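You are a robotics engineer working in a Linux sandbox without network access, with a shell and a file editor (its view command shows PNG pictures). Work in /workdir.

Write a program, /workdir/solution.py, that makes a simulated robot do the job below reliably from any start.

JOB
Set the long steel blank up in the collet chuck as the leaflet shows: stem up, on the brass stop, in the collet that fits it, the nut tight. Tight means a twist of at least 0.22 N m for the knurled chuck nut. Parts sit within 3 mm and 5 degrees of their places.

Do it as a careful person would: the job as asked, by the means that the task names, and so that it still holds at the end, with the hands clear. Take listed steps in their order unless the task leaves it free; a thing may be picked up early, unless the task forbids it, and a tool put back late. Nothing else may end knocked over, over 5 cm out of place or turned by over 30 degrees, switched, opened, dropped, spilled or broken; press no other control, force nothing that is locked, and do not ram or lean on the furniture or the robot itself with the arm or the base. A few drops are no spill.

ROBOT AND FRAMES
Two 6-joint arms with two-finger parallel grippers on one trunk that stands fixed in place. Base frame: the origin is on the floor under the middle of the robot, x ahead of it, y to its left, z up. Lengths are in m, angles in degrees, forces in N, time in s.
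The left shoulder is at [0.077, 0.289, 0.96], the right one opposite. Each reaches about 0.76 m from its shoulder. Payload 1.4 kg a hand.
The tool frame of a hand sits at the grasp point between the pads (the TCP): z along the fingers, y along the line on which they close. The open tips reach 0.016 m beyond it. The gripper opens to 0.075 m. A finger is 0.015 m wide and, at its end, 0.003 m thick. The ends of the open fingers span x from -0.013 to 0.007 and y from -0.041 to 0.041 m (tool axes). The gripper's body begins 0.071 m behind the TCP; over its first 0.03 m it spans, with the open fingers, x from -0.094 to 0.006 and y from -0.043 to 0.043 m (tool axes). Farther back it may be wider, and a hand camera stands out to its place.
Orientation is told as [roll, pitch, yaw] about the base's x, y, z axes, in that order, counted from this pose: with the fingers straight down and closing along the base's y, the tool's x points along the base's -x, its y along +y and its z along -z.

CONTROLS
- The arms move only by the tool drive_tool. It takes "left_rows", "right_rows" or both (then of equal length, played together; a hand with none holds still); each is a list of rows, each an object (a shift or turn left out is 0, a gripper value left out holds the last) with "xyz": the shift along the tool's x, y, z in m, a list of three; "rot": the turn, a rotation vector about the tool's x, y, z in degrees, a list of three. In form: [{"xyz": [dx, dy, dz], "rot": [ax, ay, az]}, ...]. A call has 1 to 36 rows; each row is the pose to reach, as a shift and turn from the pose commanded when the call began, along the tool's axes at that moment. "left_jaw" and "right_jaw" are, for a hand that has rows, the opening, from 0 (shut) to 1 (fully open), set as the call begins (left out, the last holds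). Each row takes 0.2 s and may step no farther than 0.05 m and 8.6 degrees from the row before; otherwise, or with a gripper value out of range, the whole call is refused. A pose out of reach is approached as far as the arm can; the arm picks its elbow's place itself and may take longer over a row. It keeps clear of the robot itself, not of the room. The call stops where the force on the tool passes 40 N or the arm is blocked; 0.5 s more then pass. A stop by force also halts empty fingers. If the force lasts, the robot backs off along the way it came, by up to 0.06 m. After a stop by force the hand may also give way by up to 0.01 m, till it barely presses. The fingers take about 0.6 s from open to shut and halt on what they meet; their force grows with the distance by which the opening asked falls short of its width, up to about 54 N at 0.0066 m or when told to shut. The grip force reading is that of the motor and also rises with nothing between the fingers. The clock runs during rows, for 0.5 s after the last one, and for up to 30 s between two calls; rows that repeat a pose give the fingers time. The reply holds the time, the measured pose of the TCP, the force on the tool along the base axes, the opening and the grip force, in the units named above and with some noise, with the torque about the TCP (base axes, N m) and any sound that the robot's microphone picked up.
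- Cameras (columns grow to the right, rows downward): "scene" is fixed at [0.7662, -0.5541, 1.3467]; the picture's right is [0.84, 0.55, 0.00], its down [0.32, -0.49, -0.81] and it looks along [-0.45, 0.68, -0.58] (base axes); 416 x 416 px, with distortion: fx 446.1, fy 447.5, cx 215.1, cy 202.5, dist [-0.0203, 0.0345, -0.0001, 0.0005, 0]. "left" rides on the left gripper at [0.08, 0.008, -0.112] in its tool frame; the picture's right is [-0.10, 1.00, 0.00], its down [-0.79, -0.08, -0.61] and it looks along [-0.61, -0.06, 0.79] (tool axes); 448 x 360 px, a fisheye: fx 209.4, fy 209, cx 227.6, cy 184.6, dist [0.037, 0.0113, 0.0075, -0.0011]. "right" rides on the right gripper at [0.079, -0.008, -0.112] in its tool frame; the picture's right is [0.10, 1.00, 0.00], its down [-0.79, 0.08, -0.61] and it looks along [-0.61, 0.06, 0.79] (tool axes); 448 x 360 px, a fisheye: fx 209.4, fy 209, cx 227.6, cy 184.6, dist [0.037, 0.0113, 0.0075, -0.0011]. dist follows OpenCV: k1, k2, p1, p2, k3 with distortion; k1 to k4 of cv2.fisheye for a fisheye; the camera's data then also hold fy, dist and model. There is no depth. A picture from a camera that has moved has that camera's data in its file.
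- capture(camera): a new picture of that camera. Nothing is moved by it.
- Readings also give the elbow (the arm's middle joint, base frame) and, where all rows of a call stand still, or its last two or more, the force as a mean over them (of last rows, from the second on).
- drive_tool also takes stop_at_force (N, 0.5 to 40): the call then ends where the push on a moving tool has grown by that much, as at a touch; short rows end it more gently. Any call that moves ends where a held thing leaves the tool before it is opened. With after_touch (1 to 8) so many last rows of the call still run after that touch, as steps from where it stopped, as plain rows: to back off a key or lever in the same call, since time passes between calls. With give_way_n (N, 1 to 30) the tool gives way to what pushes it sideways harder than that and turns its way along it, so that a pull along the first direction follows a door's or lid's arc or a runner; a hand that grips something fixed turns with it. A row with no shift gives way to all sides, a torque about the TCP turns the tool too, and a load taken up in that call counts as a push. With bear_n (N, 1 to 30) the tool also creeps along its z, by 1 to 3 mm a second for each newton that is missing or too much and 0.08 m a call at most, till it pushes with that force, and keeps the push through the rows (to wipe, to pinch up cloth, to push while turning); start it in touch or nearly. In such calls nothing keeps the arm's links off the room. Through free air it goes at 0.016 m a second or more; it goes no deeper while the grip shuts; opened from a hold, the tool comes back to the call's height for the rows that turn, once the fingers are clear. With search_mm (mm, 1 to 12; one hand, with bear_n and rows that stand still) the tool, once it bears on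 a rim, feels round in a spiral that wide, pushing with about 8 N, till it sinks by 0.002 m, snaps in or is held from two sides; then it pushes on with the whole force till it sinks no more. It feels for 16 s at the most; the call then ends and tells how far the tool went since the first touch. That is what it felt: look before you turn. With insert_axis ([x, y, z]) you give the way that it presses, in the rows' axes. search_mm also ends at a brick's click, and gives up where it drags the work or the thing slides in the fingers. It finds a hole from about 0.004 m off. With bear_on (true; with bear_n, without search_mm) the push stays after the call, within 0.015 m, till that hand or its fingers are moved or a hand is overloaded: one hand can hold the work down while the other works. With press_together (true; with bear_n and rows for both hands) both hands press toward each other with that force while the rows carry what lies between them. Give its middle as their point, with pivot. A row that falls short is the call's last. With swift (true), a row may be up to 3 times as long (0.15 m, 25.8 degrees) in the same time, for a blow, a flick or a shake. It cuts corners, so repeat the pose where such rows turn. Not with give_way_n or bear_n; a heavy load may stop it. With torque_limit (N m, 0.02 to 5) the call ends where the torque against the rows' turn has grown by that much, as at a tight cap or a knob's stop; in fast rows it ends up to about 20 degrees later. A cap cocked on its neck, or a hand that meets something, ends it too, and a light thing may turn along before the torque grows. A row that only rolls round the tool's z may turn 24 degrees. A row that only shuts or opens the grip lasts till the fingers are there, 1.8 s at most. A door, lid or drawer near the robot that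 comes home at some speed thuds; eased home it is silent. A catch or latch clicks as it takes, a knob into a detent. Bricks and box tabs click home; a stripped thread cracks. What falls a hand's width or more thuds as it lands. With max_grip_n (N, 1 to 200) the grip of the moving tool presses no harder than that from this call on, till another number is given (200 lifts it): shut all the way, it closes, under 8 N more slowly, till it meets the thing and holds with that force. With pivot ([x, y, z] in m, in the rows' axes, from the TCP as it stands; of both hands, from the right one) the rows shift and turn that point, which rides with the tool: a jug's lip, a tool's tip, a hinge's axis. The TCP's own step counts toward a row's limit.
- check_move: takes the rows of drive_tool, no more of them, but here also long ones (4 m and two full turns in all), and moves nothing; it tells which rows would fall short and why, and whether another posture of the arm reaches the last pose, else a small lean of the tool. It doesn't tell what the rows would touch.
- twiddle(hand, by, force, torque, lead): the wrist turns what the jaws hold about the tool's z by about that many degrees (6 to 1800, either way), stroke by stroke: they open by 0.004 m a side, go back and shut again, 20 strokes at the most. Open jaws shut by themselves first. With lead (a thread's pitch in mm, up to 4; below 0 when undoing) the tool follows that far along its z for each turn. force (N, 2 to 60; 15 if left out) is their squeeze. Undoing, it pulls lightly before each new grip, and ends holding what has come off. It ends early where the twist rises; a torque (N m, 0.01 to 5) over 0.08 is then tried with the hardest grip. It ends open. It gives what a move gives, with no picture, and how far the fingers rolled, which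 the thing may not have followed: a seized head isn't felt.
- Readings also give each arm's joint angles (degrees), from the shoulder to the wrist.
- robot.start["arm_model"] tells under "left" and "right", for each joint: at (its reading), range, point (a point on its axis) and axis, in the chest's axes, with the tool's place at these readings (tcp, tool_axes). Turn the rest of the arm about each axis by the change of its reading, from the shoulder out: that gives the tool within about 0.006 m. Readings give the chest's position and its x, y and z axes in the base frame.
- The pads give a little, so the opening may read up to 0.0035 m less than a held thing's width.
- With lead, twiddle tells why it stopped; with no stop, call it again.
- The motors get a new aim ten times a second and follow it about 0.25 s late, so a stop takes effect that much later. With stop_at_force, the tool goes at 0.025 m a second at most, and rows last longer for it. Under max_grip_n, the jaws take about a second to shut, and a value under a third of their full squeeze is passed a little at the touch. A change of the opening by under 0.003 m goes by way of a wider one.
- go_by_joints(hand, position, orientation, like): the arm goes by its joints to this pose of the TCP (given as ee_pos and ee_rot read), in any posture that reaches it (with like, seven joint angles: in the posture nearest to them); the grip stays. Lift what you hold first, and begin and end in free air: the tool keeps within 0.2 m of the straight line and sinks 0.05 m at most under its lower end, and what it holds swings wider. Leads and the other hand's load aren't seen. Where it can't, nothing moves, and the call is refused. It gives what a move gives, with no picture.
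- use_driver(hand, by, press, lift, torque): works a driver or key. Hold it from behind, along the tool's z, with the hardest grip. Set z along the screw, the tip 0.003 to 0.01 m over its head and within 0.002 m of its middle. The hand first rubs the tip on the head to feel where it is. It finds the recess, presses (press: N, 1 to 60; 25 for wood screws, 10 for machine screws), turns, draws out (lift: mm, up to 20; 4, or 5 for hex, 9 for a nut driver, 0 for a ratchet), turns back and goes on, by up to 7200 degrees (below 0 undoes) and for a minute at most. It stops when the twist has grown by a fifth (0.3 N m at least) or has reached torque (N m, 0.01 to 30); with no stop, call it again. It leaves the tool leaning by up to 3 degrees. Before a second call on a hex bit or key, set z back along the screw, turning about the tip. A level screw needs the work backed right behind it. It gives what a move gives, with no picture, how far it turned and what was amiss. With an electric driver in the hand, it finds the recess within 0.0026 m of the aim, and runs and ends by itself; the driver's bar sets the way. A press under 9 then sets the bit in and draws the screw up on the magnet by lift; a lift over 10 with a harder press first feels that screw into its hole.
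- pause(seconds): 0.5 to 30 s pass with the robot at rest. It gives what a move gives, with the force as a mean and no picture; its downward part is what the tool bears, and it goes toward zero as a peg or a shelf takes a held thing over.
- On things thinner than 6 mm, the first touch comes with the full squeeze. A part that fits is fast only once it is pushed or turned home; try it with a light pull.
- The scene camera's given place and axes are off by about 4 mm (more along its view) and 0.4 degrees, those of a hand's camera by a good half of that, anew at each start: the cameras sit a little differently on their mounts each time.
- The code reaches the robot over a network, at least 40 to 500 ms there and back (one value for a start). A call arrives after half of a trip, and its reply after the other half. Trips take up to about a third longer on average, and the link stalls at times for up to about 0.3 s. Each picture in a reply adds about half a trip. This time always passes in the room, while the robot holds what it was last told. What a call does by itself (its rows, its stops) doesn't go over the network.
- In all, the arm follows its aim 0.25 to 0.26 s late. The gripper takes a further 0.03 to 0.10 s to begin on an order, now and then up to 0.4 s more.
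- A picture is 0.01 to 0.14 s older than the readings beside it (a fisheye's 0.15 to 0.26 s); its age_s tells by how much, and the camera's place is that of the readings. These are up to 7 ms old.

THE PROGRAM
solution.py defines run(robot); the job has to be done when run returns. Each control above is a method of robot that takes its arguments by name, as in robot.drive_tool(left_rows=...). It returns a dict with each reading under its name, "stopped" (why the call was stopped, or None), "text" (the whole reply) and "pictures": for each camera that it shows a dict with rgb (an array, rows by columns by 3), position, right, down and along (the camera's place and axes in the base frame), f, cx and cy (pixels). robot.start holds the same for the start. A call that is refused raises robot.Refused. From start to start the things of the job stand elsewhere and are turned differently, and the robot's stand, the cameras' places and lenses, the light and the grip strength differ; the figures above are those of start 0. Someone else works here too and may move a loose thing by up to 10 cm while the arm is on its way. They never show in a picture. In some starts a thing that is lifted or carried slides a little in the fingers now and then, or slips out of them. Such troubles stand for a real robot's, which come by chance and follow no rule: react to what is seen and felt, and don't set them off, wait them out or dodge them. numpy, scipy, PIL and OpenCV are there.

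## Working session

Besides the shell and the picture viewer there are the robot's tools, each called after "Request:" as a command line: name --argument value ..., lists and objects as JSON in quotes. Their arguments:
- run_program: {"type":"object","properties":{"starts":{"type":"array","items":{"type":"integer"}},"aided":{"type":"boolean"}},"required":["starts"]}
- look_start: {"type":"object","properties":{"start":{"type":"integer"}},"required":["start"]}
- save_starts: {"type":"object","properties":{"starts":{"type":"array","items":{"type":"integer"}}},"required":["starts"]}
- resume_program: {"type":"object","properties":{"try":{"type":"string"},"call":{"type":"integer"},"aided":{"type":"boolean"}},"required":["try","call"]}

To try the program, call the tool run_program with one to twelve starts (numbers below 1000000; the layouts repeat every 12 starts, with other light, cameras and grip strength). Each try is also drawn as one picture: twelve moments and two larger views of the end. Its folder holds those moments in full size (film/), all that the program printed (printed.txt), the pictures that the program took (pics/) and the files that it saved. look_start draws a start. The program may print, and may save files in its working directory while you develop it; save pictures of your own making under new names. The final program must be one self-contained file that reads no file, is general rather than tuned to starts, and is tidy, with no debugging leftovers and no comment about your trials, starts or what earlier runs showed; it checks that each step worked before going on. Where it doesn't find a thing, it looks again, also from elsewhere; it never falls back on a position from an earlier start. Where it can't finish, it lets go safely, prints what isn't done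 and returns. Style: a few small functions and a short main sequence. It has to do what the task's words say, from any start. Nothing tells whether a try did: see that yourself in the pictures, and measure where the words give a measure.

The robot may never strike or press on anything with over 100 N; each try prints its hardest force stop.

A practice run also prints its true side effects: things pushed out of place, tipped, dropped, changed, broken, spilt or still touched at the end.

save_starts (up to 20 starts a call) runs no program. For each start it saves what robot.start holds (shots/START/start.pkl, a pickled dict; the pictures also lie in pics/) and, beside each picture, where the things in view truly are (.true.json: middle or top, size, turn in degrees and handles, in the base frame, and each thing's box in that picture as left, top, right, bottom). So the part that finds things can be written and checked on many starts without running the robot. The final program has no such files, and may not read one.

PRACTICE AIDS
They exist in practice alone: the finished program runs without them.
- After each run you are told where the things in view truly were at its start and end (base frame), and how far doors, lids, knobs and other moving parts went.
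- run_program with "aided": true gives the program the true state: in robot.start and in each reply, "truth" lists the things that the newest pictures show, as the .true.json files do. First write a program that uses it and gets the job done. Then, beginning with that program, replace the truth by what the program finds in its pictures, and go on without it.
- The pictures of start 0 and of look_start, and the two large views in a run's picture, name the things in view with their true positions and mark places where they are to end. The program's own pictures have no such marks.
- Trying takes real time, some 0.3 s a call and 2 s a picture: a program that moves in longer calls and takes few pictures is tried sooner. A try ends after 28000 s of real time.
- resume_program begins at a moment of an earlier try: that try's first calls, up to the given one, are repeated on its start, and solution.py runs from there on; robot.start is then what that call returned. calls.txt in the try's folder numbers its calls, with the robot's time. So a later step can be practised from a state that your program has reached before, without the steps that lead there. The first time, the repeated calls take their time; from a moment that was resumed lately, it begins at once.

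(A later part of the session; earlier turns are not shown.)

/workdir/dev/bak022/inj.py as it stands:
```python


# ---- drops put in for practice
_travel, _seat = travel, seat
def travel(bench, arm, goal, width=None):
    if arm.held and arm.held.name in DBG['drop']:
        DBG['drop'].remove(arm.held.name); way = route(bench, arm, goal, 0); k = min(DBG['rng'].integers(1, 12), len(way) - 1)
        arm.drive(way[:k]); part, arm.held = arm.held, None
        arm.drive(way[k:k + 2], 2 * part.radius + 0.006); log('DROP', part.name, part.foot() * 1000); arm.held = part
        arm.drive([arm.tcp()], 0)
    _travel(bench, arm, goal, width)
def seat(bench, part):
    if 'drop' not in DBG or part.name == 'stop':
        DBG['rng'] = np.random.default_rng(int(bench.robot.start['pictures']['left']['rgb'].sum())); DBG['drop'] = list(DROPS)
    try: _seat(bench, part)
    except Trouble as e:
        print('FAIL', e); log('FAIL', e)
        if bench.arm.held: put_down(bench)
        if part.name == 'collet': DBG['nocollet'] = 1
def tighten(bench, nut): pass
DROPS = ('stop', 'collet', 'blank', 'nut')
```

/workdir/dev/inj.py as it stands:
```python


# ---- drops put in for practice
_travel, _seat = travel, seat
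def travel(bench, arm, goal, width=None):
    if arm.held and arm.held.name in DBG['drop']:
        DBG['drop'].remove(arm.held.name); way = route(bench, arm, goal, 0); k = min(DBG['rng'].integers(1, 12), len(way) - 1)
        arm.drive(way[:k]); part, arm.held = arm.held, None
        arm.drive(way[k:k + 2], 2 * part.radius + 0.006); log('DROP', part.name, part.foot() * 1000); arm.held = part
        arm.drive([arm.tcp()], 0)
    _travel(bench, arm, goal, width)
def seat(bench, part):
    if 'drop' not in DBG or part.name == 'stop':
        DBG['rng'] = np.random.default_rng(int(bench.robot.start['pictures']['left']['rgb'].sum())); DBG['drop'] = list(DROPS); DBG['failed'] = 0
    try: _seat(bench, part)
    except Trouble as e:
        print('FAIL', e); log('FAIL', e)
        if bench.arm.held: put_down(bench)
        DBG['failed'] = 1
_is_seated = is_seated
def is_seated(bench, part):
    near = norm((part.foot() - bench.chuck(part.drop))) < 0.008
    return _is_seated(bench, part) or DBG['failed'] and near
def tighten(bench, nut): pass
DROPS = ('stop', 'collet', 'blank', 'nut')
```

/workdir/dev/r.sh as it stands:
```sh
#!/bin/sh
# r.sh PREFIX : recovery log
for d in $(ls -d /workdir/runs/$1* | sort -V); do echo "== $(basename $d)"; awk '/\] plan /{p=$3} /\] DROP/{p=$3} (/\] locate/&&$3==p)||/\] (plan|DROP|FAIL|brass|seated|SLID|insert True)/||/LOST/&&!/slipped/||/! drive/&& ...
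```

```bash
cd /workdir/dev && sh r.sh 026 | grep -vE 'thud|brass|DROP' | sed -E 's/ roll -?[01] spare 18//' | cut -c1-115
```

```text
== 026_start16
[33] plan stop left 20 [1.37 0.04] 
[64] locate stop 0.95 [648.2 30.1 728.1] [-0.99 0.11 0.01] stop:[641. 29. 728.] tilt 90
[64] plan stop left -45 [4.75 1.15] 
[98] held stop err [ 0.5 0.7 -1. ] tilt 0.3 179
[101] SLID
[111] plan collet left 15 [1. 0.] 
[142] locate collet 0.88 [572.4 182.8 737.3] [0.01 0. 1. ] collet:[567. 182. 738.] tilt 0
[142] plan collet left 15 [1. 0.] 
[162] held collet err [0.4 0.4 0.3] tilt 0.5 1
[171] seated? collet 0.4
[171] plan blank right 40 [2.68 0.01] 
[238] locate blank 0.79 [616.6 139. 725.2] [ 0.91 0.4 -0.05] blank:[611. 139. 726.] tilt 90
[238] FAIL the blank is out of reach
[238] plan nut left 5 [0.4 0.02] 
[272] locate nut 0.51 [475.3 232.4 736.4] [ 0. 0.17 -0.99] nut:[471. 233. 738.] tilt 162
[272] plan nut left 140 [18.56 1.72] roll 2 spare 18 ('VIA', ([[ 1. , -0. , -0.09], [ 0.47, 0.22, 0.74]]))
[308] locate nut 0.75 [488.7 209.2 740.7] [ 1. -0.02 -0.02] nut:[484. 210. 740.] tilt 90
[308] plan nut left 90 [11.54 0.45] ('VIA', ([[0. , 1. , 0. ], [0.49, 0.2 , 0.74]]))
[341] locate nut 0.71 [492. 214.7 739.4] [-0.01 1. 0. ] nut:[487. 215. 741.] tilt 90
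[341] plan nut left 60 [7.24 3.24] roll -10 spare 18 
[364] held nut err [0.2 0.8 0.1] tilt 0.3 1
[374] seated? nut 1.6
== 026_start17
[32] plan stop right 0 [0.24 0.01] 
[95] locate stop 0.89 [454.1 -41.3 727.9] [-0.43 -0.9 0.01] stop:[456. -35. 728.] tilt 90
[95] plan stop right -45 [4.6 1.1] 
[114] SLID
[114] held stop err [-1.1 2.8 -1. ] tilt 8.6 179
[126] plan collet left 0 [0.14 0.05] 
[160] locate collet 0.87 [407.2 99. 737.7] [ 0.01 -0. 1. ] collet:[406. 104. 738.] tilt 0
[160] plan collet left 0 [0.33 0.28] 
[178] held collet err [-0.6 1.1 0.9] tilt 0.3 0
[188] seated? collet 0.0
[188] plan blank right 25 [1.67 0. ] 
[198] LOST the blank is not where it was
[209] locate blank 0.68 [573.3 -26.4 770.7] [0.01 0. 1. ] blank:[575. -20. 772.] tilt 0
[209] plan blank right 25 [1.67 0. ] 
[238] locate blank 0.66 [574.4 -25.2 769.5] [0.01 0. 1. ] blank:[575. -20. 772.] tilt 0
[238] plan blank right 25 [1.67 0. ] 
[259] held blank err [0.3 1. 0.3] tilt 0.6 1
[274] seated? blank 1.6
[274] plan nut left 0 [0.04 0. ] 
[312] locate nut 0.72 [456.4 40.2 734. ] [-0.01 0. 1. ] nut:[457. 45. 733.] tilt 0
[312] plan nut right 10 [0.75 0.08] 
[336] held nut err [1.6 1.3 0.6] tilt 0.4 0
[355] seated? nut 1.8
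== 026_start18
[30] plan stop left 0 [0. 0.] 
[66] locate stop 0.95 [390.7 441.4 727.3] [-1. 0.01 -0.01] stop:[405. 444. 728.] tilt 90
[66] plan stop left -55 [6.88 2.94] roll -10 spare 18 
[86] held stop err [ 1.4 1.8 -0.5] tilt 0.5 1
[99] plan collet left 0 [0. 0.] 
[106] LOST the collet is not where it was
[117] locate collet 0.81 [440.3 188.3 738.8] [ 0.01 -0. 1. ] collet:[457. 190. 738.] tilt 0
[117] plan collet left 0 [0.1 0.1] 
[148] locate collet 0.89 [410. 255.1 738.2] [0.01 0. 1. ] collet:[426. 257. 738.] tilt 0
[148] plan collet left 0 [0. 0.] 
[169] held collet err [0.6 1.4 0.1] tilt 0.3 0
[181] seated? collet -0.0
[181] plan blank left 0 [0.49 0.49] 
[219] locate blank 0.59 [517.1 366.3 771.3] [ 0.01 -0. 1. ] blank:[533. 369. 772.] tilt 0
[219] plan blank left 0 [0. 0.] 
[239] held blank err [-1.4 1. 2.2] tilt 0.4 0
[258] seated? blank 0.1
[258] plan nut left 0 [0.66 0.66] 
[292] locate nut 0.83 [257.5 357.7 733.6] nut:[272. 359. 733.] tilt 0
[292] plan nut left 0 [0.6 0.6] 
[313] held nut err [ 2.2 1.4 -0.6] tilt 0.8 1
[332] seated? nut 1.6
== 026_start20
[32] plan stop right 0 [0.22 0.02] 
[66] LOST the stop is not where it was
[77] locate stop 0.76 [287.6 24.1 736.2] [ 0.01 -0.01 1. ] stop:[287. 31. 735.] tilt 0
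[77] plan stop right 0 [0. 0.] 
[107] locate stop 0.78 [353.8 104.3 729.7] [-0.55 -0.84 0.01] stop:[352. 112. 728.] tilt 90
[107] plan stop right -45 [4.1 0.62] 
[126] SLID
[126] held stop err [-0.4 3. -1.9] tilt 8.8 1
[139] plan collet left 40 [2.69 0.02] 
[179] locate collet 0.85 [596.6 32.5 730.3] [-0.8 0.58 0.13] collet:[597. 42. 731.] tilt 81
[179] plan collet left -45 [3.62 0.15] 
[204] held collet err [ 0.1 2.9 -0.6] tilt 0.7 4
[217] seated? collet 0.4
[217] plan blank right 20 [1.6 0.26] 
[253] locate blank 0.5 [543.6 -35.6 771.6] [0.01 0. 1. ] blank:[544. -26. 772.] tilt 0
[253] plan blank right 15 [1.22 0.22] 
[272] held blank err [ 0.1 -0.1 2.3] tilt 0.5 0
[284] seated? blank 0.6
[284] plan nut left 0 [0.03 0.01] 
[309] seated? nut inf
[323] locate nut 0.95 [470.4 57.1 733.6] nut:[470. 66. 733.] tilt 0
[323] plan nut left 0 [0.1 0.09] 
[341] held nut err [ 0.8 2. -0.1] tilt 1.0 1
[360] seated? nut 0.6
== 026_start22
[30] plan stop left 0 [0.23 0. ] 
[60] locate stop 0.92 [425.6 75.9 727.2] [0.12 0.99 0. ] stop:[423. 79. 728.] tilt 90
[60] plan stop left -55 [5.57 1.38] 
[80] held stop err [-0.8 -0.5 1.8] tilt 0.1 179
[93] plan collet left -20 [2.77 1.03] 
[124] locate collet 0.83 [451.5 111. 730.2] [-0.62 -0.77 0.13] collet:[450. 114. 731.] tilt 81
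[124] plan collet left -55 [5.26 1.08] 
[149] held collet err [-1.3 -0.4 4. ] tilt 0.5 1
[162] seated? collet 0.2
[162] plan blank left 20 [1.34 0. ] 
[195] locate blank 0.78 [439.3 83.3 725.9] [-0.73 0.69 -0.01] blank:[438. 86. 726.] tilt 90
[195] plan blank left -55 [8.69 4.51] roll 10 spare 9 
[218] held blank err [0.7 0. 1.7] tilt 0.4 1
[229] seated? blank -3.0
[229] plan nut right 45 [4.4 1.4] 
[292] locate nut 0.95 [684. -39.9 730.6] nut:[686. -35. 733.] tilt 0
[292] plan nut right 45 [5.31 2.31] 
[311] held nut err [ 0.3 -0.4 0.2] tilt 0.3 0
[318] ! drive_tool stopped in row 10 (right hand): the force on the tool changed by as much as was asked; the comma
[318] insert True [-0.75 0.58 68.7 ] [-1.2 -0.9 1.6]
[323] seated? nut 1.7
== 026_start24
[34] plan stop right 30 [2.28 0.28] 
[91] locate stop 0.84 [611.7 -97.3 727.9] [-0.37 0.93 0.01] stop:[608. -86. 728.] tilt 90
[91] plan stop right -50 [10.54 6.67] roll 20 spare 9 
[120] locate stop 0.75 [632.5 -54.9 726.1] [-0.59 0.81 0. ] stop:[628. -43. 728.] tilt 90
[120] plan stop right -75 [17.43 8.48] roll 20 spare 9 ('VIA', ([[-0.5 , -0.87, 0. ], [ 0.35, 0.08, 0.73]]))
[157] locate stop 0.9 [347.5 70.7 728.5] [-0.5 -0.87 -0. ] stop:[338. 78. 728.] tilt 90
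[157] plan stop right -45 [3.86 0.37] 
[178] SLID
[178] held stop err [-0.1 1.9 -1.7] tilt 8.2 1
[191] plan collet left 5 [0.33 0. ] 
[221] seated? collet 0.2
[221] plan blank right 30 [2. 0.] 
[255] locate blank 0.74 [567. -16. 771.2] [0.01 0. 1. ] blank:[561. -5. 772.] tilt 0
[255] plan blank right 25 [1.67 0. ] 
[288] locate blank 0.66 [566.3 -16.9 770.7] [0.01 0. 1. ] blank:[560. -7. 772.] tilt 0
[288] plan blank right 25 [1.67 0. ] 
[312] held blank err [ 1.6 -0.3 0. ] tilt 0.2 0
[327] seated? blank -0.7
[327] plan nut left 10 [0.74 0.07] 
[361] locate nut 0.87 [496. 37.3 733.3] [-0.01 0. 1. ] nut:[488. 47. 733.] tilt 0
[361] plan nut left 10 [0.73 0.07] 
[379] held nut err [-0.7 0. 0.5] tilt 0.6 1
[392] seated? nut -0.0
```

```bash
cd /workdir; ls; ls dev; cat dev/b.sh; wc -l dev/p*.py dev/dbg.py dev/inj.py
```

```text
dev
pics
runs
shots
solution.py
start0
v
b.sh
ba.pkl
bak020
bak022
base.py
cam.py
dbg.py
dims1.py
dims2.py
e1.py
e2.py
e3.py
e4.py
e5.py
e6.py
e7.py
ed.py
fake.py
fits.py
fv.py
inj.py
kin.py
leaf.py
mont.py
moved.py
o.sh
obs.pkl
off.py
p.sh
p1.py
p2.py
p3.py
p3_old.py
p4.py
p4_old.py
partpics.py
probe_body.py
r.sh
rings.py
s.sh
t1.py
t10.py
t11.py
t12.py
t13.py
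t14.py
t15.py
t16.py
t17.py
t18.py
t19.py
t2.py
t20.py
t21.py
t22.py
t23.py
t24.py
t25.py
t26.py
t27.py
t28.py
t29.py
t3.py
t30.py
t31.py
t32.py
t33.py
t34.py
t35.py
t36.py
t37.py
t38.py
t39.py
t4.py
t5.py
t6.py
t7.py
t8.py
t9.py
tv.py
x_hand.py
x_scan.py
cd /workdir/dev; cat p1.py p2.py p3.py p4.py dbg.py $1 > ../solution.py
  301 dev/p1.py
  403 dev/p2.py
  291 dev/p3.py
  161 dev/p3_old.py
  382 dev/p4.py
  252 dev/p4_old.py
   10 dev/partpics.py
   16 dev/probe_body.py
   54 dev/dbg.py
   25 dev/inj.py
 1895 total
```

```bash
cd /workdir/dev; cat p1.py
```

```text
"""Set the long steel blank up in the collet chuck: brass stop, collet, blank, nut."""
from itertools import product

import cv2
import numpy as np
from numpy.linalg import inv, norm
from scipy.spatial.transform import Rotation

MM, DEG = 0.001, np.pi / 180
X, Y, Z = np.eye(3)
BENCH, BOARD, MOUTH = 0.72, 0.01, 0.076


class Trouble(Exception):
    """A step did not work."""


class Lost(Trouble):
    """A part is no longer where it was."""


# ---------------------------------------------------------------- geometry

def pose(shift=(0, 0, 0), turn=(0, 0, 0)):
    """The 4 x 4 pose with this shift and this rotation vector."""
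    frame = np.eye(4)
    frame[:3, :3], frame[:3, 3] = cv2.Rodrigues(np.array(turn, float))[0], shift
    return frame


def rotvec(frame):
    return Rotation.from_matrix(frame[:3, :3]).as_rotvec()


def placed(frame, points):
    return np.asarray(points) @ frame[:3, :3].T + frame[:3, 3]


def unit(vectors):
    return vectors / (norm(vectors, axis=-1, keepdims=True) + 1e-12)


def heading(angle):
    return np.stack([np.cos(angle), np.sin(angle), 0 * angle], -1)


def turned_solid(*profile):
    """Points on a convex turned shape, given as (radius, height) pairs in mm."""
    return np.concatenate([r * heading(np.arange(0, 360, 7.5) * DEG) + z * Z for r, z in profile]) * MM


DOWN = pose(turn=np.pi * Y)


def hand_pose(point, yaw, lean):
    """Fingers down at the point, leaning forward by `lean` and closing on a level line."""
    return pose(point, yaw * Z) @ pose(turn=-lean * Y) @ DOWN


# ---------------------------------------------------------------- the robot's build

UPPER_ARM, FOREARM, WRIST_DROP, HAND = 0.264, np.array([-0.06, 0, 0.245]), 0.074, np.array([0.044, 0, 0.1663])
JOINT_RANGE = np.array([[-100, -60, 24, -88, -88, -118], [100, 118, 170, 88, 88, 118]]) * DEG
JAW = 0.075
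FINGER = np.array([[-57, 1.9, -43.6], [-6.5, 0, 15.5], [5.7, 0, 15.2], [6.1, 2.55, 15.6],
                   [6.1, 7.4, -11.8], [7.5, 25.5, -58.8]]) * MM


def links(sign, q):
    """The frames of the elbow, the wrist and the TCP at these joint angles."""
    elbow = pose([0.06, 0.3 * sign, 0.96], q[0] * Z) @ pose(0.02 * X, q[1] * Y) @ pose(UPPER_ARM * Z, q[2] * Y)
    wrist = elbow @ pose(FOREARM, (q[3] - np.pi) * Y)
    return elbow, wrist, wrist @ pose(-WRIST_DROP * Z, q[4] * X) @ pose(turn=q[5] * Z) @ DOWN @ pose(HAND)


def joints(sign, tcp):
    """The joint angles for a pose of the TCP; out of reach, the elbow comes out straight."""
    x, y, z = placed(tcp, -HAND) - [0.06, 0.3 * sign, 0.96]
    swing = np.arctan2(y, x)
    rest = pose(turn=-swing * Z) @ tcp @ DOWN
    pitch = np.arctan2(rest[0, 2], rest[2, 2])
    out, up = np.hypot(x, y) - 0.02 + WRIST_DROP * np.sin(pitch), z + WRIST_DROP * np.cos(pitch)
    fore = norm(FOREARM)
    bend = np.arccos(np.clip((out ** 2 + up ** 2 - UPPER_ARM ** 2 - fore ** 2) / (2 * UPPER_ARM * fore), -1, 1))
    shoulder = np.arctan2(out, up) - np.arctan2(fore * np.sin(bend), UPPER_ARM + fore * np.cos(bend))
    elbow = bend + np.arctan2(-FOREARM[0], FOREARM[2])
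    return np.array([swing, shoulder, elbow, pitch + np.pi - shoulder - elbow,
                     -np.arcsin(rest[1, 2]), np.arctan2(rest[1, 0], rest[1, 1])])


def joint_room(q):
    return min((q - JOINT_RANGE[0]).min(), (JOINT_RANGE[1] - q).min())


def body_room(tcp):
    """How far the hand and its camera are from the robot's shoulders and the plate under them."""
    x, y, z = placed(tcp, [[0.087, 0, -0.121], [-0.01, 0.05, -0.08], [-0.01, -0.05, -0.08], [-0.07, 0, -0.15]]).T
    return np.minimum(np.maximum(x - 0.185, z - 0.925), np.maximum(np.hypot(x - 0.06, abs(y) - 0.3) - 0.085, z - 1.08)).min()


# ---------------------------------------------------------------- estimation

class Belief:
    """A Kalman filter over named quantities: the errors of the arms and the places of things."""

    def __init__(self):
        self.mean, self.cov, self.slots = np.zeros(0), np.zeros((0, 0)), {}

    def __getitem__(self, name):
        return self.mean[self.slots[name]]

    def __contains__(self, name):
        return name in self.slots

    def spread(self, name):
        return self.cov[np.ix_(self.slots[name], self.slots[name])]

    def put(self, name, mean, sigma):
        """Start a quantity afresh."""
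        if name not in self:
            self.slots[name] = len(self.mean) + np.arange(len(mean))
            self.mean, self.cov = np.pad(self.mean, (0, len(mean))), np.pad(self.cov, (0, len(mean)))
        self.loosen(name, sigma, keep=0)
        self.mean[self.slots[name]] = mean

    def loosen(self, name, sigma, keep=1):
        """Scale a quantity by `keep` and let it drift by `sigma`."""
        at, scale = self.slots[name], np.ones(len(self.mean))
        scale[at] = keep
        self.mean, self.cov = self.mean * scale, self.cov * np.outer(scale, scale)
        self.cov[at, at] += np.square(sigma)

    def update(self, names, misfit, trust=1):
        """Take in measurements. misfit() gives a row for each, in sigmas; outliers lose their weight."""
        at = np.concatenate([self.slots[name] for name in names])
        prior = self.mean.copy()
        for tolerance in (60, 20, 8, 4, 3, 3):
            miss, slopes = misfit(), []
            for i in at:
                self.mean[i] += 1e-6
                slopes.append((misfit() - miss) / 1e-6)
                self.mean[i] -= 1e-6
            weight = trust / np.sqrt(1 + (miss ** 2).sum(1, keepdims=True) / tolerance ** 2)
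            slope = (slopes * weight).reshape(len(at), -1).T
            spread = self.cov[:, at] @ slope.T
            gain = spread @ inv(slope @ spread[at] + np.eye(miss.size))
            self.mean = prior + gain @ (slope @ (self.mean - prior)[at] - (miss * weight).ravel())
        self.cov = self.cov - gain @ spread.T
        self.cov = (self.cov + self.cov.T) / 2


# ---------------------------------------------------------------- pictures

BRIGHT, RED, YELLOW, BLUE = np.float32([[0.7, 0.3, 0], [1, -0.7, -0.3], [0.8, 0.2, -1], [-0.8, -0.2, 1]])
ANY_TINT = np.transpose([BRIGHT, RED])


def is_green(r, g, b):
    return (g > 1.08 * r) & (g > 1.08 * b) & (g > 30)


def is_teal(r, g, b):
    return (b > 1.17 * r) & (g > 1.1 * r) & (b > 0.98 * g) & (b < 1.35 * g)


def is_white(r, g, b):
    return (r > 115) & (g < 1.08 * r)


def is_steel(r, g, b):
    return (r > 75) & (g < 1.08 * r) & (b > 0.8 * r)


def is_brass(r, g, b):
    return (r > 1.4 * b) & (g > 1.4 * b) & (g > 0.65 * r)


def is_red(r, g, b):
    return (r > 1.12 * g) & (r - g > 3.5 * (g - b)) & (r > 1.15 * b) & (r > 60)


def is_black(r, g, b):
    return (r < 64) & (g < 60) & (g < 1.12 * r + 5)


def is_grey(r, g, b):
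    return (r < 115) & (g < 1.06 * r) & (b < 1.25 * r)


def is_plastic(r, g, b):
    return (r > 1.6 * g) & (g > 1.4 * b) | (b > 1.8 * r) & (b > 1.4 * g)


class View:
    """A picture, balanced on the green of the bench, and the way from places to its pixels."""

    def __init__(self, picture, arm=None):
        self.lens, self.arm = picture, arm
        self.given = np.eye(4)
        self.given[:3] = np.transpose([picture[key] for key in ("right", "down", "along", "position")])
        rgb = np.float32(picture["rgb"])
        r, g, b = cv2.split(cv2.blur(rgb, (5, 5)) + 4)
        bench = rgb[(g * g > 1.25 * r * b) & (g > 35)]
        self.rgb = rgb * np.float32([95, 112, 95]) / np.median(bench, 0) if len(bench) > 500 else rgb
        self.open = cv2.erode(np.uint8(r + g + b > 18), np.ones((3, 3)), borderValue=0)
        if arm:
            self.q, self.width = arm.q, arm.width
            self.open = cv2.circle(self.open * 0, (round(picture["cx"]), round(picture["cy"])), 238, 1, -1)
            for piece in arm.pieces():
                corners = cv2.convexHull(np.int32(self.pixels(piece, arm.mount()).round()))
                cv2.fillConvexPoly(self.open, corners, 0)
            self.open = cv2.erode(self.open, np.ones((3, 3)), borderValue=0)

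    def hand(self):
        return self.arm.tcp(self.q)

    def camera(self):
        return self.hand() @ self.arm.mount() if self.arm else self.given

    def pixels(self, points, camera=None):
        x, y, z = np.moveaxis(placed(inv(self.camera() if camera is None else camera), points), -1, 0)
        lens, radius = self.lens, np.hypot(x, y) + 1e-9
        fisheye = lens.get("model") == "fisheye"
        ideal = np.arctan2(radius, z) if fisheye else radius / np.maximum(z, 0.01)
        terms = enumerate(lens.get("dist", [])[:4 if fisheye else 2], 1)
        scale = ideal * (1 + sum(k * ideal ** (2 * n) for n, k in terms)) / radius
        return np.stack([lens["cx"] + lens["f"] * x * scale, lens["cy"] + lens.get("fy", lens["f"]) * y * scale], -1)

    def at(self, pixels):
        """The colours at an array of pixels; NaN where the camera sees nothing or its own hand."""
        table = np.resize(np.float32(pixels), (pixels.size // 512 + 1, 256, 2))
        colours = cv2.remap(self.rgb, table, None, cv2.INTER_CUBIC)
        colours[cv2.remap(self.open, table, None, cv2.INTER_NEAREST) == 0] = np.nan
        return np.resize(colours, (*pixels.shape[:-1], 3))

    def tone(self, tint, pixels, floor=20):
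        """How much of a tint there is at these pixels; with a low floor, shade only adds a constant."""
        return np.log((np.maximum(self.at(pixels), 0) + floor) / (80 + floor)) @ tint * (80 + floor)

    def colours(self, points):
        return np.moveaxis(self.at(self.pixels(points)) + 4, -1, 0)

    def shows(self, test, points):
        return test(*self.colours(points))


def grid(centre, half, step):
    ticks = np.arange(-round(half / step), round(half / step) + 1) * step
    return centre + ticks[:, None, None] * X + ticks[None, :, None] * Y


def share(mask, inner, outer, step):
    """For each cell of a grid, the share of the ring round it in which the mask holds."""
    radius = norm(grid(0, outer, step), axis=2)
    ring = np.float32((radius >= inner) & (radius <= outer))
    return cv2.filter2D(np.float32(mask), -1, ring / ring.sum(), borderType=cv2.BORDER_CONSTANT)


def summit(before, top, after):
    """Where the parabola through three evenly spaced values has its top."""
    return np.clip(0.5 * (before - after) / np.minimum(before - 2 * top + after, -1e-6), -1, 1)


# name: tint, inner and outer radius, darkness of the middle, height
RINGS = {"chuck": (BRIGHT, 2.0 * MM, 4.9 * MM, 0.9, BENCH + 12.5 * MM),
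         "yellow ring": (YELLOW, 5 * MM, 10.7 * MM, 0, BENCH + 46.3 * MM),
         "blue ring": (BLUE, 4 * MM, 10.7 * MM, 0, BENCH + 46.3 * MM),
         "collet seat": (BRIGHT, 10.2 * MM, 13.7 * MM, 0, BENCH + 17.7 * MM),
         "stop seat": (BRIGHT, 8.5 * MM, 12.2 * MM, 0, BENCH + 14.9 * MM)}
BOLTS = np.array([[-41, -32.5, 0], [41, -32.5, 0], [41, 32.5, 0], [-41, 32.5, 0]]) * MM


def ring_matches(view, name, centre, reach, step=0.5 * MM):
    """Where, near a place, the view shows a level ring of this kind: (likeness, place), the best first."""
    tint, inner, outer, dark, height = RINGS[name]
    radius = norm(grid(0, outer + 2.5 * MM, step), axis=2)
    disc = np.float32(radius <= outer + 2.2 * MM)
    ring = np.float32((1 + dark) * np.tanh((radius - inner) / (0.9 * MM)) - np.tanh((radius - outer) / (0.9 * MM)))
    ring = (ring - np.average(ring, weights=disc)) * disc
    places = grid(np.r_[centre[:2], height], reach + outer + 2.5 * MM, step)
    patch = view.tone(tint, view.pixels(places))
    hidden, patch = np.float32(np.isnan(patch)), np.nan_to_num(patch)
    fit, total, squares, hidden = (cv2.matchTemplate(a, b, cv2.TM_CCORR) for a, b in
                                   ((patch, ring), (patch, disc), (patch ** 2, disc), (hidden, disc)))
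    like = fit / norm(ring) / np.sqrt(abs(squares - total ** 2 / disc.sum()) + 25 * disc.sum())
    peaks = (like == cv2.dilate(like, np.ones((7, 7)))) & (like > 0.6) & (hidden < 0.5)
    found = [(like[i, j], places[i + len(disc) // 2, j + len(disc) // 2]
              + step * (summit(*like[i - 1:i + 2, j]) * X + summit(*like[i, j - 1:j + 2]) * Y))
             for i, j in np.argwhere(peaks[1:-1, 1:-1]) + 1]
    return sorted(found, key=lambda match: -match[0])


def steepest(image, pixels, normals, reach):
    """The steepest fall of an image along each normal, or of a colour image the steepest change: place, steepness."""
    steps = np.arange(-reach - 1.5, reach + 1.51, 0.5)
    profile = image(pixels[:, None] + steps[:, None] * normals[:, None])
    fall = profile[:, :-4] + profile[:, 1:-3] - profile[:, 3:-1] - profile[:, 4:]
    fall = (fall if fall.ndim == 2 else norm(fall, axis=2)) / 3
    rows, best = np.arange(len(fall)), np.nan_to_num(fall[:, 1:-1]).argmax(1) + 1
    offset = steps[best + 2] + 0.5 * summit(fall[rows, best - 1], fall[rows, best], fall[rows, best + 1])
    return pixels + np.nan_to_num(offset)[:, None] * normals, np.where(abs(offset) < reach, fall[rows, best], 0)
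```

```bash
cd /workdir/dev; cat p2.py
```

```text
# ---------------------------------------------------------------- arms

def row_count(move, shift, turn):
    return int(max(norm(move[:3, 3]) / shift, norm(rotvec(move)) / turn)) + 1


class Arm:
    """An arm. Its poses are the true ones: the readings, corrected by the errors learnt from pictures."""

    PLAY = np.array([0.07, 0.06, 0.06, 0.1, 0.1, 0.12]) * DEG
    BACKLASH = 0.127 * DEG

    def __init__(self, robot, belief, side):
        self.robot, self.belief, self.side, self.sign = robot, belief, side, 1 if side == "left" else -1
        self.shoulder = np.array([0.06, 0.3 * self.sign, 0.96])
        self.errors = [side + kind for kind in (" offsets", " sag", " play", " mount", " shoulder")]
        sigmas = (np.array([1.2, 1.8, 1.5, 2.5, 2.5, 2.5]) * DEG, np.full(3, 0.2 * DEG), self.PLAY,
                  np.array([2.2, 1.5, 2.4, 3, 3, 3]) * MM, np.array([6, 6, 2]) * MM)
        for name, sigma in zip(self.errors, sigmas):
            belief.put(name, 0 * sigma, sigma)
        self.q = self.shortfall = np.zeros(6)
        self.note(robot.start)
        self.given_mount = inv(self.reading) @ View(robot.start["pictures"][side]).given
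        self.seen_at, self.sightings, self.calibrated, self.held = self.q, 0, False, None

    def note(self, reply, swings=()):
        """Keep the readings of a reply. The first joint trails its motor, which came by way of `swings`."""
        turn = Rotation.from_euler("xyz", reply[self.side + "_ee_rot"], degrees=True).as_rotvec()
        self.reading = pose(reply[self.side + "_ee_pos"], turn) @ DOWN
        q, swing = joints(self.sign, self.reading), self.q[0]
        for motor in [motor for motor in swings if abs(motor - q[0]) > 0.5 * DEG] + [q[0]]:
            swing = np.clip(swing, motor - self.BACKLASH, motor + self.BACKLASH)
        self.q, self.width = np.r_[swing, q[1:]], reply[self.side + "_grip_width"]
        self.force = np.array(reply.get(self.side + "_mean force", reply[self.side + "_contact_force"]))
        self.torque = np.array(reply[self.side + "_wrist_torque"])
        return reply["stopped"]

    def error(self, q):
        """How far the joints truly are from these readings: offsets, play, and sag and slack under gravity."""
        offsets, sag, play = (self.belief[name] for name in self.errors[:3])
        levers = np.sin(np.cumsum(q[1:4]))
        slack = self.BACKLASH * np.tanh([14 * levers[2], -6 * q[4]])
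        return offsets + play + np.r_[0, (sag + 0.33 * DEG) * levers, 0, 0] + np.r_[0, 0, 0, slack, 0]

    def tcp(self, q=None):
        q = self.q if q is None else q
        return pose(self.belief[self.errors[4]]) @ links(self.sign, q + self.error(q))[2]

    def readings_at(self, tcp):
        q = joints(self.sign, pose(-self.belief[self.errors[4]]) @ tcp)
        return q - self.error(q - self.error(q))

    def room(self, tcp):
        """How far the joints are from their limits at a pose; a millimetre from the robot's body counts as a degree."""
        q = self.readings_at(tcp)
        return min(joint_room(q), joint_room(q + self.error(q)) + 6 * DEG, body_room(tcp) / MM * DEG)

    def mount(self):
        shift, turn = self.belief[self.errors[3]].reshape(2, 3)
        return pose(shift) @ self.given_mount @ pose(turn=turn)

    def pieces(self):
        """The convex pieces of the hand that its camera sees, in the tool frame."""
        finger = np.r_[FINGER, [[0.007, 0.025, -0.073], [-0.08, 0, -0.073]]] + self.width / 2 * Y
        body = [[x, y * side, z] for x, y, z in ((0.006, 0.06, -0.068), (-0.03, 0.06, -0.058), (-0.01, 0.03, -0.14))
                for side in (-1, 0, 1)]
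        return [finger[1:5], finger[1:5] * [1, -1, 1], finger[[0, 1, 4, 5, 6, 7]],
                finger[[0, 1, 4, 5, 6, 7]] * [1, -1, 1], np.array(body)]

    def spheres(self, tcp, width):
        """Spheres (x, y, z, radius) that cover the arm's end, its load and its camera's line of sight."""
        elbow, wrist, _ = links(self.sign, joints(self.sign, tcp))
        finger = np.array([[3, 1, 13, 3], [-4, 1, 13, 3], [3, 2, 3, 4], [-13, 2, 3, 4], [2, 3, -10, 5], [-23, 3, -10, 5],
                           [0, 6, -25, 7], [-34, 6, -25, 7], [-4, 10, -43, 10], [-45, 10, -43, 10],
                           [-7, 13, -64, 15], [-33, 13, -64, 15], [-59, 13, -64, 15], [-84, 13, -64, 15]]) * MM
        finger[:, 1] += width / 2
        body = np.array([[x, y, -80, 20] for x in (-14, -44, -76) for y in (-26, 0, 26)]
                        + [[x, 4 * self.sign, -120, 12] for x in (5, 25, 45, 65)]
                        + [[-44, 0, -120, 34], [-44, 0, -165, 38], [87, 8 * self.sign, -121, 20]]
                        + [[x, x / 10 * self.sign, -1.4 * x, 3] for x in (26, 42, 58)]) * MM
        spheres = np.r_[finger, finger * [1, -1, 1, 1], body]
        if self.held:
            spheres = np.r_[spheres, np.c_[placed(self.held.anchor, self.held.rim_spheres), np.full(12, 0.004)]]
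        spheres[:, :3] = placed(tcp, spheres[:, :3])
        forearm = np.linspace(elbow[:3, 3], wrist[:3, 3], 4)
        return np.r_[spheres, np.c_[np.r_[forearm, placed(wrist, [[0.065, 0, -WRIST_DROP]])], np.full(5, 0.05)]]

    def drive(self, poses, width=None, **options):
        """Go through these poses; tell why the move was stopped, if it was."""
        way = np.array([self.q + self.shortfall])
        for q in map(self.readings_at, poses):
            count = row_count(inv(links(self.sign, way[-1])[2]) @ links(self.sign, q)[2], 0.04, 8 * DEG)
            way = np.r_[way, np.linspace(way[-1], q, count + 1)[1:]][:37]
        steps = [inv(links(self.sign, way[0])[2]) @ links(self.sign, q)[2] for q in way[1:]]
        rows = [{"xyz": step[:3, 3].tolist(), "rot": (rotvec(step) / DEG).tolist()} for step in steps]
        if width is not None:
            options[self.side + "_jaw"] = float(np.clip(width / JAW, 0, 1))
        stopped = self.note(self.robot.drive_tool(**{self.side + "_rows": rows}, **options), way[:, 0])
        behind = np.r_[(way[-1] - self.q)[:5], 0]
        self.shortfall = behind * (not stopped and abs(behind).max() > 1.8 * DEG)
        self.check_grip(stopped)
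        return stopped

    def check_grip(self, stopped=None):
        if self.held and (self.width < 1.3 * self.held.radius or "left the tool" in str(stopped)):
            part = self.let_go()
            part.fallen = True
            raise Lost(f"the {part.name} slipped out of the fingers")

    def let_go(self):
        """Open the fingers from what they hold."""
        part, self.held = self.held, None
        part.put(part.frame(), LOOSE)
        self.drive([self.tcp()] * 2, 2 * part.radius + 0.012)
        return part

    def line(self, goal, step):
        """The poses on the straight way to a goal."""
        start = self.tcp()
        way = inv(start) @ goal
        count = min(row_count(way, step, 6 * DEG), 30)
        return [start @ pose(way[:3, 3] * t, rotvec(way) * t) for t in np.linspace(0, 1, count + 1)[1:]]

    def ascent(self, tcp):
        """The poses above a pose, 2 cm apart, drawn in toward the shoulder where the reach asks for it."""
        way, inward, least = [tcp], -heading(self.readings_at(tcp)[0]), min(self.room(tcp) - 2 * DEG, 5 * DEG)
        for lift in np.arange(0.01, BENCH + 0.28 - tcp[2, 3], 0.01):
            tries = (pose(lift * Z + back * inward) @ tcp for back in np.arange(0, lift, 0.005))
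            way += [next((raised for raised in tries if self.room(raised) > least), way[-1])]
        return way[::2]

    def view(self):
        """A new picture from this hand, at rest."""
        self.note(self.robot.pause(seconds=0.5))
        self.check_grip()
        keep = np.exp(-abs(self.q - self.seen_at).max() / (30 * DEG) - 0.06)
        self.belief.loosen(self.errors[2], self.PLAY * np.sqrt(1 - keep ** 2), keep)
        self.seen_at = self.q
        return View(self.robot.capture(camera=self.side)["pictures"][self.side], self)


# ---------------------------------------------------------------- the bench

class Bench:
    """What is known of the bench: its landmarks, the parts and what stands in the way."""

    def __init__(self, robot):
        self.robot, self.belief = robot, Belief()
        self.arms = [Arm(robot, self.belief, side) for side in ("left", "right")]
        self.views, self.posts, self.loose = [], {}, make_parts(self.belief)
        self.arm, self.leaflet = self.arms[0], None

    def chuck(self, height):
        return np.r_[self.belief["chuck"][:2], BENCH + height]

    def landmarks(self):
        marks = [("chuck", bolt) for bolt in placed(pose(self.chuck(0), self.belief["chuck"][2] * Z), BOLTS)]
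        marks += [(name, self.belief[name]) for name in list(RINGS)[1:] if name in self.belief]
        return [(name, np.r_[place[:2], RINGS[name][-1]]) for name, place in marks]

    def register(self, view, seen):
        """Correct the arm and the landmarks by the places at which a view shows landmarks {index: place}."""
        pixels = view.pixels(list(seen.values()))
        names = [self.landmarks()[i][0] for i in seen]
        view.arm.sightings += len(seen)
        sigma = np.array([[0.2 if name == "chuck" else 0.5 if "seat" in name else 0.3] for name in names])
        self.belief.update(view.arm.errors + sorted(set(names)), lambda: (
            view.pixels(np.array([place for _, place in self.landmarks()])[list(seen)]) - pixels) / sigma)

    def look(self, arm):
        """Take a picture from a hand and learn from the landmarks in it where the hand is."""
        view, matches = arm.view(), []
        reach = 0.008 if arm.calibrated else 0.012 if arm.sightings else 0.04
        for i, (name, place) in enumerate(self.landmarks()):
            sight = view.camera()[:3, 3] - place
            if sight[2] > (0.6 if "seat" in name else 0.35) * norm(sight):
                matches += [(i, found, found - place) for _, found in ring_matches(view, name, place, reach)[:1]]
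        alike = [{i: found for i, found, shift in matches if norm(shift - common) < 0.012} for _, _, common in matches]
        seen = max(alike, key=len, default={})
        if len(seen) > (0 if arm.sightings else 2):
            self.register(view, seen)
        self.views.append(view)
        return view

    def vacant(self, places):
        """Which of these places are before the leaflet and not taken by something that stands there."""
        vacant = placed(inv(self.leaflet), places)[..., 0] < 0.008
        for x, y, radius, top in sum(self.posts.values(), []):
            vacant &= (norm(places[..., :2] - [x, y], axis=-1) > radius + 0.004) | (top < BENCH + 0.02)
        return vacant

    def clearance(self, spheres, but=()):
        """The least distance of these spheres from the bench and what stands on it."""
        centres, radii = spheres[:, :3], spheres[:, 3]
        gaps = [centres[:, 2] - BENCH + np.where(radii > 0.011, -0.008, 0.015)]
        if self.leaflet is not None:
            gaps.append(-placed(inv(self.leaflet), centres)[:, 0] - 0.008 * (radii > 0.011))
        parts = {part.name: part.posts() for part in self.loose if part.anchor is not None and not part.holder}
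        for name, posts in {**self.posts, **parts}.items():
            for x, y, radius, top in posts if name not in but else ():
                beside, above = np.hypot(centres[:, 0] - x, centres[:, 1] - y) - radius, centres[:, 2] - top
                gaps.append(np.where(np.minimum(beside, above) > 0, np.hypot(beside, above), np.maximum(beside, above)))
        return (np.min(gaps, 0) - radii).min()


def route(bench, arm, goal, width):
    """The way to a goal, up, across and down, that keeps clear of things with the least lift."""
    options, ascents = [], (arm.ascent(arm.tcp()), arm.ascent(goal))
    for height, fold in [(height, 0) for height in np.arange(0.04, 0.29, 0.04)] + [(0.12, 20), (0.2, 20)]:
        up, down = (way[:1] + [tcp for tcp in way[1:] if tcp[2, 3] < BENCH + height] for way in ascents)
        ends = arm.readings_at(up[-1]), arm.readings_at(down[-1])
        count = int((abs(ends[1] - ends[0]).sum() / DEG + 3 * fold) / 7.5) + 2
        across = np.linspace(*ends, count) + np.outer(np.sin(np.linspace(0, np.pi, count)), [0, -fold, fold, 0, 0, 0]) * DEG
        way = up[1:] + [arm.tcp(q) for q in across[1:-1]] + down[::-1]
        gaps = np.array([min(bench.clearance(arm.spheres(tcp, max(width, arm.width))), 4 * body_room(tcp)) for tcp in way])
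        options.append(((np.maximum(0, 1 - gaps / 0.04) ** 4).sum() + height / 5 + fold / 400, way))
    return min(options, key=lambda option: option[0])[1]


def travel(bench, arm, goal, width=None):
    """Take a hand to a goal through free air."""
    way = route(bench, arm, goal, width or 0)
    for first in range(0, len(way), 17):
        stopped = arm.drive(way[first:first + 17], width if first == 0 else None)
        if stopped:
            raise Trouble("the arm was stopped on its way: " + stopped)


def park(bench, arm):
    travel(bench, arm, hand_pose([0.19, 0.4 * arm.sign, 1.0], 20 * DEG * arm.sign, 0))


def strain(bench, arm, tcp, width, but=(), roomy=0.02, slack=0):
    """How awkward a pose is: 0 with room to spare, infinite out of reach or in collision."""
    room = arm.room(tcp)
    gap = bench.clearance(arm.spheres(tcp, width), but) + slack if room > 0 else -1
    return np.inf if gap < 0 else max(0, 1 - room / (12 * DEG)) ** 2 + 3 * max(0, 1 - gap / roomy) ** 2


def vantage(bench, arm, point, yaw, lean, back=0.12):
    """A pose from which the hand looks at a point, as near to this yaw and lean as it can."""
    def cost(option):
        return strain(bench, arm, option[1], JAW, roomy=0.06) + option[0]

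    options = [(abs(a) / 40 + abs(b * DEG - lean) / (20 * DEG), hand_pose(point, yaw + a * DEG, b * DEG) @ pose(-back * Z))
               for a in range(-90, 91, 15) for b in range(0, 51, 10)]
    best = min(options, key=cost)
    return best[1] if cost(best) < np.inf else None


# ---------------------------------------------------------------- finding things

def chuck_candidates(views):
    """Places that look like the chuck's teal plate on the green bench, the likeliest first."""
    step = 4 * MM
    places, score = grid([0.45, 0, BENCH + 0.012], 0.64, step)[85:-75], 0
    for view in views:
        sight = view.camera()[:3, 3] - places
        teal = view.shows(is_teal, places) & (sight[..., 2] > 0.5 * norm(sight, axis=2))
        like = share(teal, 0.02, 0.046, step) * (1 - share(teal, 0.062, 0.08, step)) ** 4
        like *= share(view.shows(is_green, places), 0.06, 0.08, step)
        score = score + (0.5 * cv2.dilate(like, np.ones((15, 15))) + 0.1 * like if view.arm else like)
    for _ in range(4):
        best = places[np.unravel_index(score.argmax(), score.shape)]
        if score.max() > 0.15:
            yield best
        score[norm(places - best, axis=2) < 0.09] = 0


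def find_leaflet(views, chuck):
    """The frame of the leaflet's face, x pointing into it; its foot runs along the bench's front edge."""
    depths, best = np.arange(-0.16, 0.34, 0.003), (0.5, None)
    for angle in np.arange(-80, 81) * DEG:
        places = np.r_[chuck[:2], BENCH + 0.002] + depths[:, None, None] * heading(angle)
        places = places + np.arange(-0.2, 0.25, 0.01)[:, None] * heading(angle - np.pi / 2)
        green, white = (np.array([view.shows(test, places) for view in views]) for test in (is_green, is_white))
        foot = (green[:, :-4] & white[:, 4:]).any(0).mean(1) * (depths[2:-2] > 0.12)
        front = (~green[:, :-4] & green[:, 4:]).any(0).mean(1) * (depths[2:-2] < -0.04)
        foot = np.convolve(foot, [0.3, 0.4, 0.3], "same")
        if foot.max() + front.max() / 2 > best[0]:
            best = foot.max() + front.max() / 2, pose(places[foot.argmax() + 2, 20], angle * Z)
    return None if best[1] is None else best[1] @ pose(turn=20 * DEG * Y)


def find_bolts(view, near):
    """The turn of the chuck's plate and the places of its bolts {index: place}, if the view shows three."""
    found = ring_matches(view, "chuck", near, 0.1, 0.6 * MM)[:14]
    best = (0, None)
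    for a, b in ((a, b) for _, a in found for _, b in found if abs(norm(a - b) - 2 * BOLTS[1, 0]) < 0.01):
        turn = np.arctan2(*(b - a)[1::-1])
        corners = placed(pose(a, turn * Z), (BOLTS - BOLTS[0]) * norm(a - b) / (2 * BOLTS[1, 0]))
        bolts = {i: match for i in range(4) for match in found[::-1] if norm(match[1] - corners[i]) < 0.007}
        score = sum(like for like, _ in bolts.values())
        if len(bolts) > 2 and score > best[0] and view.shows(is_teal, grid(corners.mean(0), 0.04, 0.004)).mean() > 0.1:
            best = score, (turn, {i: bolts[i][1] for i in bolts})
    return best[1]


def fit_mount(arm, views):
    """Learn where the camera sits from the outline of the open fingers."""
    light = cv2.GaussianBlur(np.mean([view.rgb @ BRIGHT for view in views], 0), (0, 0), 0.7)
    sides = np.diff(FINGER, axis=0)
    spots = np.r_[np.linspace(0.35, 0.95, 8), 1.3, 1.6, 2.4, 2.5, 2.6, np.linspace(3.15, 3.85, 6), np.linspace(4.1, 4.7, 8)]
    along = sides[spots.astype(int)]
    points = FINGER[spots.astype(int)] + along * (spots % 1)[:, None] + JAW / 2 * Y
    points, along = np.r_[points, points * [1, -1, 1]], np.r_[along, along * [-1, 1, -1]]

    def pixels(shift=0):
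        return views[0].pixels(points + shift * along, arm.mount())

    for reach, sigma in ((9, 4), (4, 2), (2, 0.4)):
        normals = unit(pixels(0.01) - pixels()) @ [[0, -1], [1, 0]]
        image = -np.log(light + 10) if reach > 2 else -light
        found, _ = steepest(lambda at: cv2.remap(image, np.float32(at), None, cv2.INTER_CUBIC), pixels(), normals, reach)
        arm.belief.update(arm.errors[3:], lambda: ((pixels() - found) * normals).sum(1, keepdims=True) / sigma)


def bearing(arm, point):
    return np.arctan2(point[1] - 0.3 * arm.sign, point[0] - 0.06)


def sight_chuck(bench, arm, near):
    """Look for the chuck's bolts near a place; if they are there, tie this arm to them."""
    for turn, lean, aside in ((0, 0, 0.03), (40, 0, 0.03), (-40, 0, 0.03), (0, 10, -0.02)):
        point = near + aside * heading(bearing(arm, near))
        goal = vantage(bench, arm, point, bearing(arm, near) + turn * DEG, lean * DEG, 0.14)
        if goal is None:
            continue
        travel(bench, arm, goal, JAW)
        view = arm.view()
        found = find_bolts(view, near)
        if found:
            bench.belief.put("chuck", np.r_[near[:2], found[0]], [0.015, 0.015, 0.2])
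            bench.register(view, found[1])
            bench.views.append(view)
            return True
    return False


def find_rings(bench):
    """Take the coloured rings and the empty seats on the grey boards as further landmarks."""
    def is_new(view, place):
        board = np.r_[place[:2], BENCH + BOARD] + turned_solid((24, 0))
        return view.shows(is_grey, board).mean() > 0.4 and all(norm(place - mark) > 0.03 for _, mark in bench.landmarks())

    for name in [name for name in list(RINGS)[1:] if name not in bench.belief]:
        found = [(like, place) for view in bench.views[-3:]
                 for like, place in ring_matches(view, name, bench.chuck(0), 0.26, 1.3 * MM)[:4] if like > 0.75 and is_new(view, place)]
        votes = [sum(like for like, other in found if norm(other - place) < 0.005) for _, place in found]
        if max(votes, default=0) > 1.6:
            bench.belief.put(name, found[np.argmax(votes)][1][:2], 0.005)


def calibrate(bench, arm):
    """Look at the chuck and its surroundings from several sides, to learn the errors of an arm."""
    for turn, lean, aside in ((35, 0, 0), (70, 0, 0.04), (40, 20, 0.08), (0, 35, 0), (-35, 15, 0.06), (-70, 0, 0), (0, 15, 0.08)):
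        yaw = bearing(arm, bench.chuck(0)) + arm.sign * turn * DEG
        goal = vantage(bench, arm, bench.chuck(0.012) + aside * heading(yaw), yaw, lean * DEG, 0.13)
        if goal is not None:
            travel(bench, arm, goal, JAW)
            bench.look(arm)
            find_rings(bench)
    fit_mount(arm, [view for view in bench.views if view.arm is arm])
    arm.calibrated = arm.sightings > 10


def find_posts(bench):
    """Upright cylinders (x, y, radius, top) round the chuck, the spare collets and the hose parts."""
    places = grid(bench.chuck(0.035), 0.42, 0.006)
    plastic = sum(view.shows(is_plastic, places) for view in bench.views)
    seen = sum(view.shows(lambda r, g, b: r == r, places) for view in bench.views)
    hoses = []
    for place in places[(plastic > 0.7 * seen) & (seen > 1) & (placed(inv(bench.leaflet), places)[..., 0] < -0.01)]:
        if all(norm(place[:2] - post[:2]) > 0.01 for post in hoses):
            hoses.append((*place[:2], 0.012, BENCH + 0.068))
    marks = [(x, y, 0.014, z) for _, (x, y, z) in bench.landmarks()]
    if "collet seat" in bench.belief and "blue ring" in bench.belief:
        marks.append((*2 * bench.belief["collet seat"] - bench.belief["blue ring"], 0.014, BENCH + 0.046))
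    return {"hoses": hoses, "marks": marks,
            "chuck": [(*bench.chuck(0)[:2], radius, BENCH + top) for radius, top in ((0.031, 0.032), (0.023, 0.052))],
            "nose": [(*bench.chuck(0)[:2], 0.015, BENCH + MOUTH)]}


def survey(bench):
    views = [View(bench.robot.start["pictures"][arm.side], arm) for arm in bench.arms]
    for arm in bench.arms:
        park(bench, arm)
    scene = View(bench.robot.capture(camera="scene")["pictures"]["scene"])
    for near in chuck_candidates(views + [scene]):
        if bench.leaflet is None:
            bench.leaflet = find_leaflet([scene], near)
        arm = bench.arm = bench.arms[0 if near[1] > -0.02 else 1]
        bench.posts["all"] = [(*near[:2], 0.5, BENCH + 0.1)]
        if sight_chuck(bench, arm, near):
            calibrate(bench, arm)
            bench.posts = find_posts(bench)
            for part in bench.loose:
                locate(bench, bench.views, part, 0.3)
            return
        park(bench, arm)
    raise Trouble("the chuck was not found")
```

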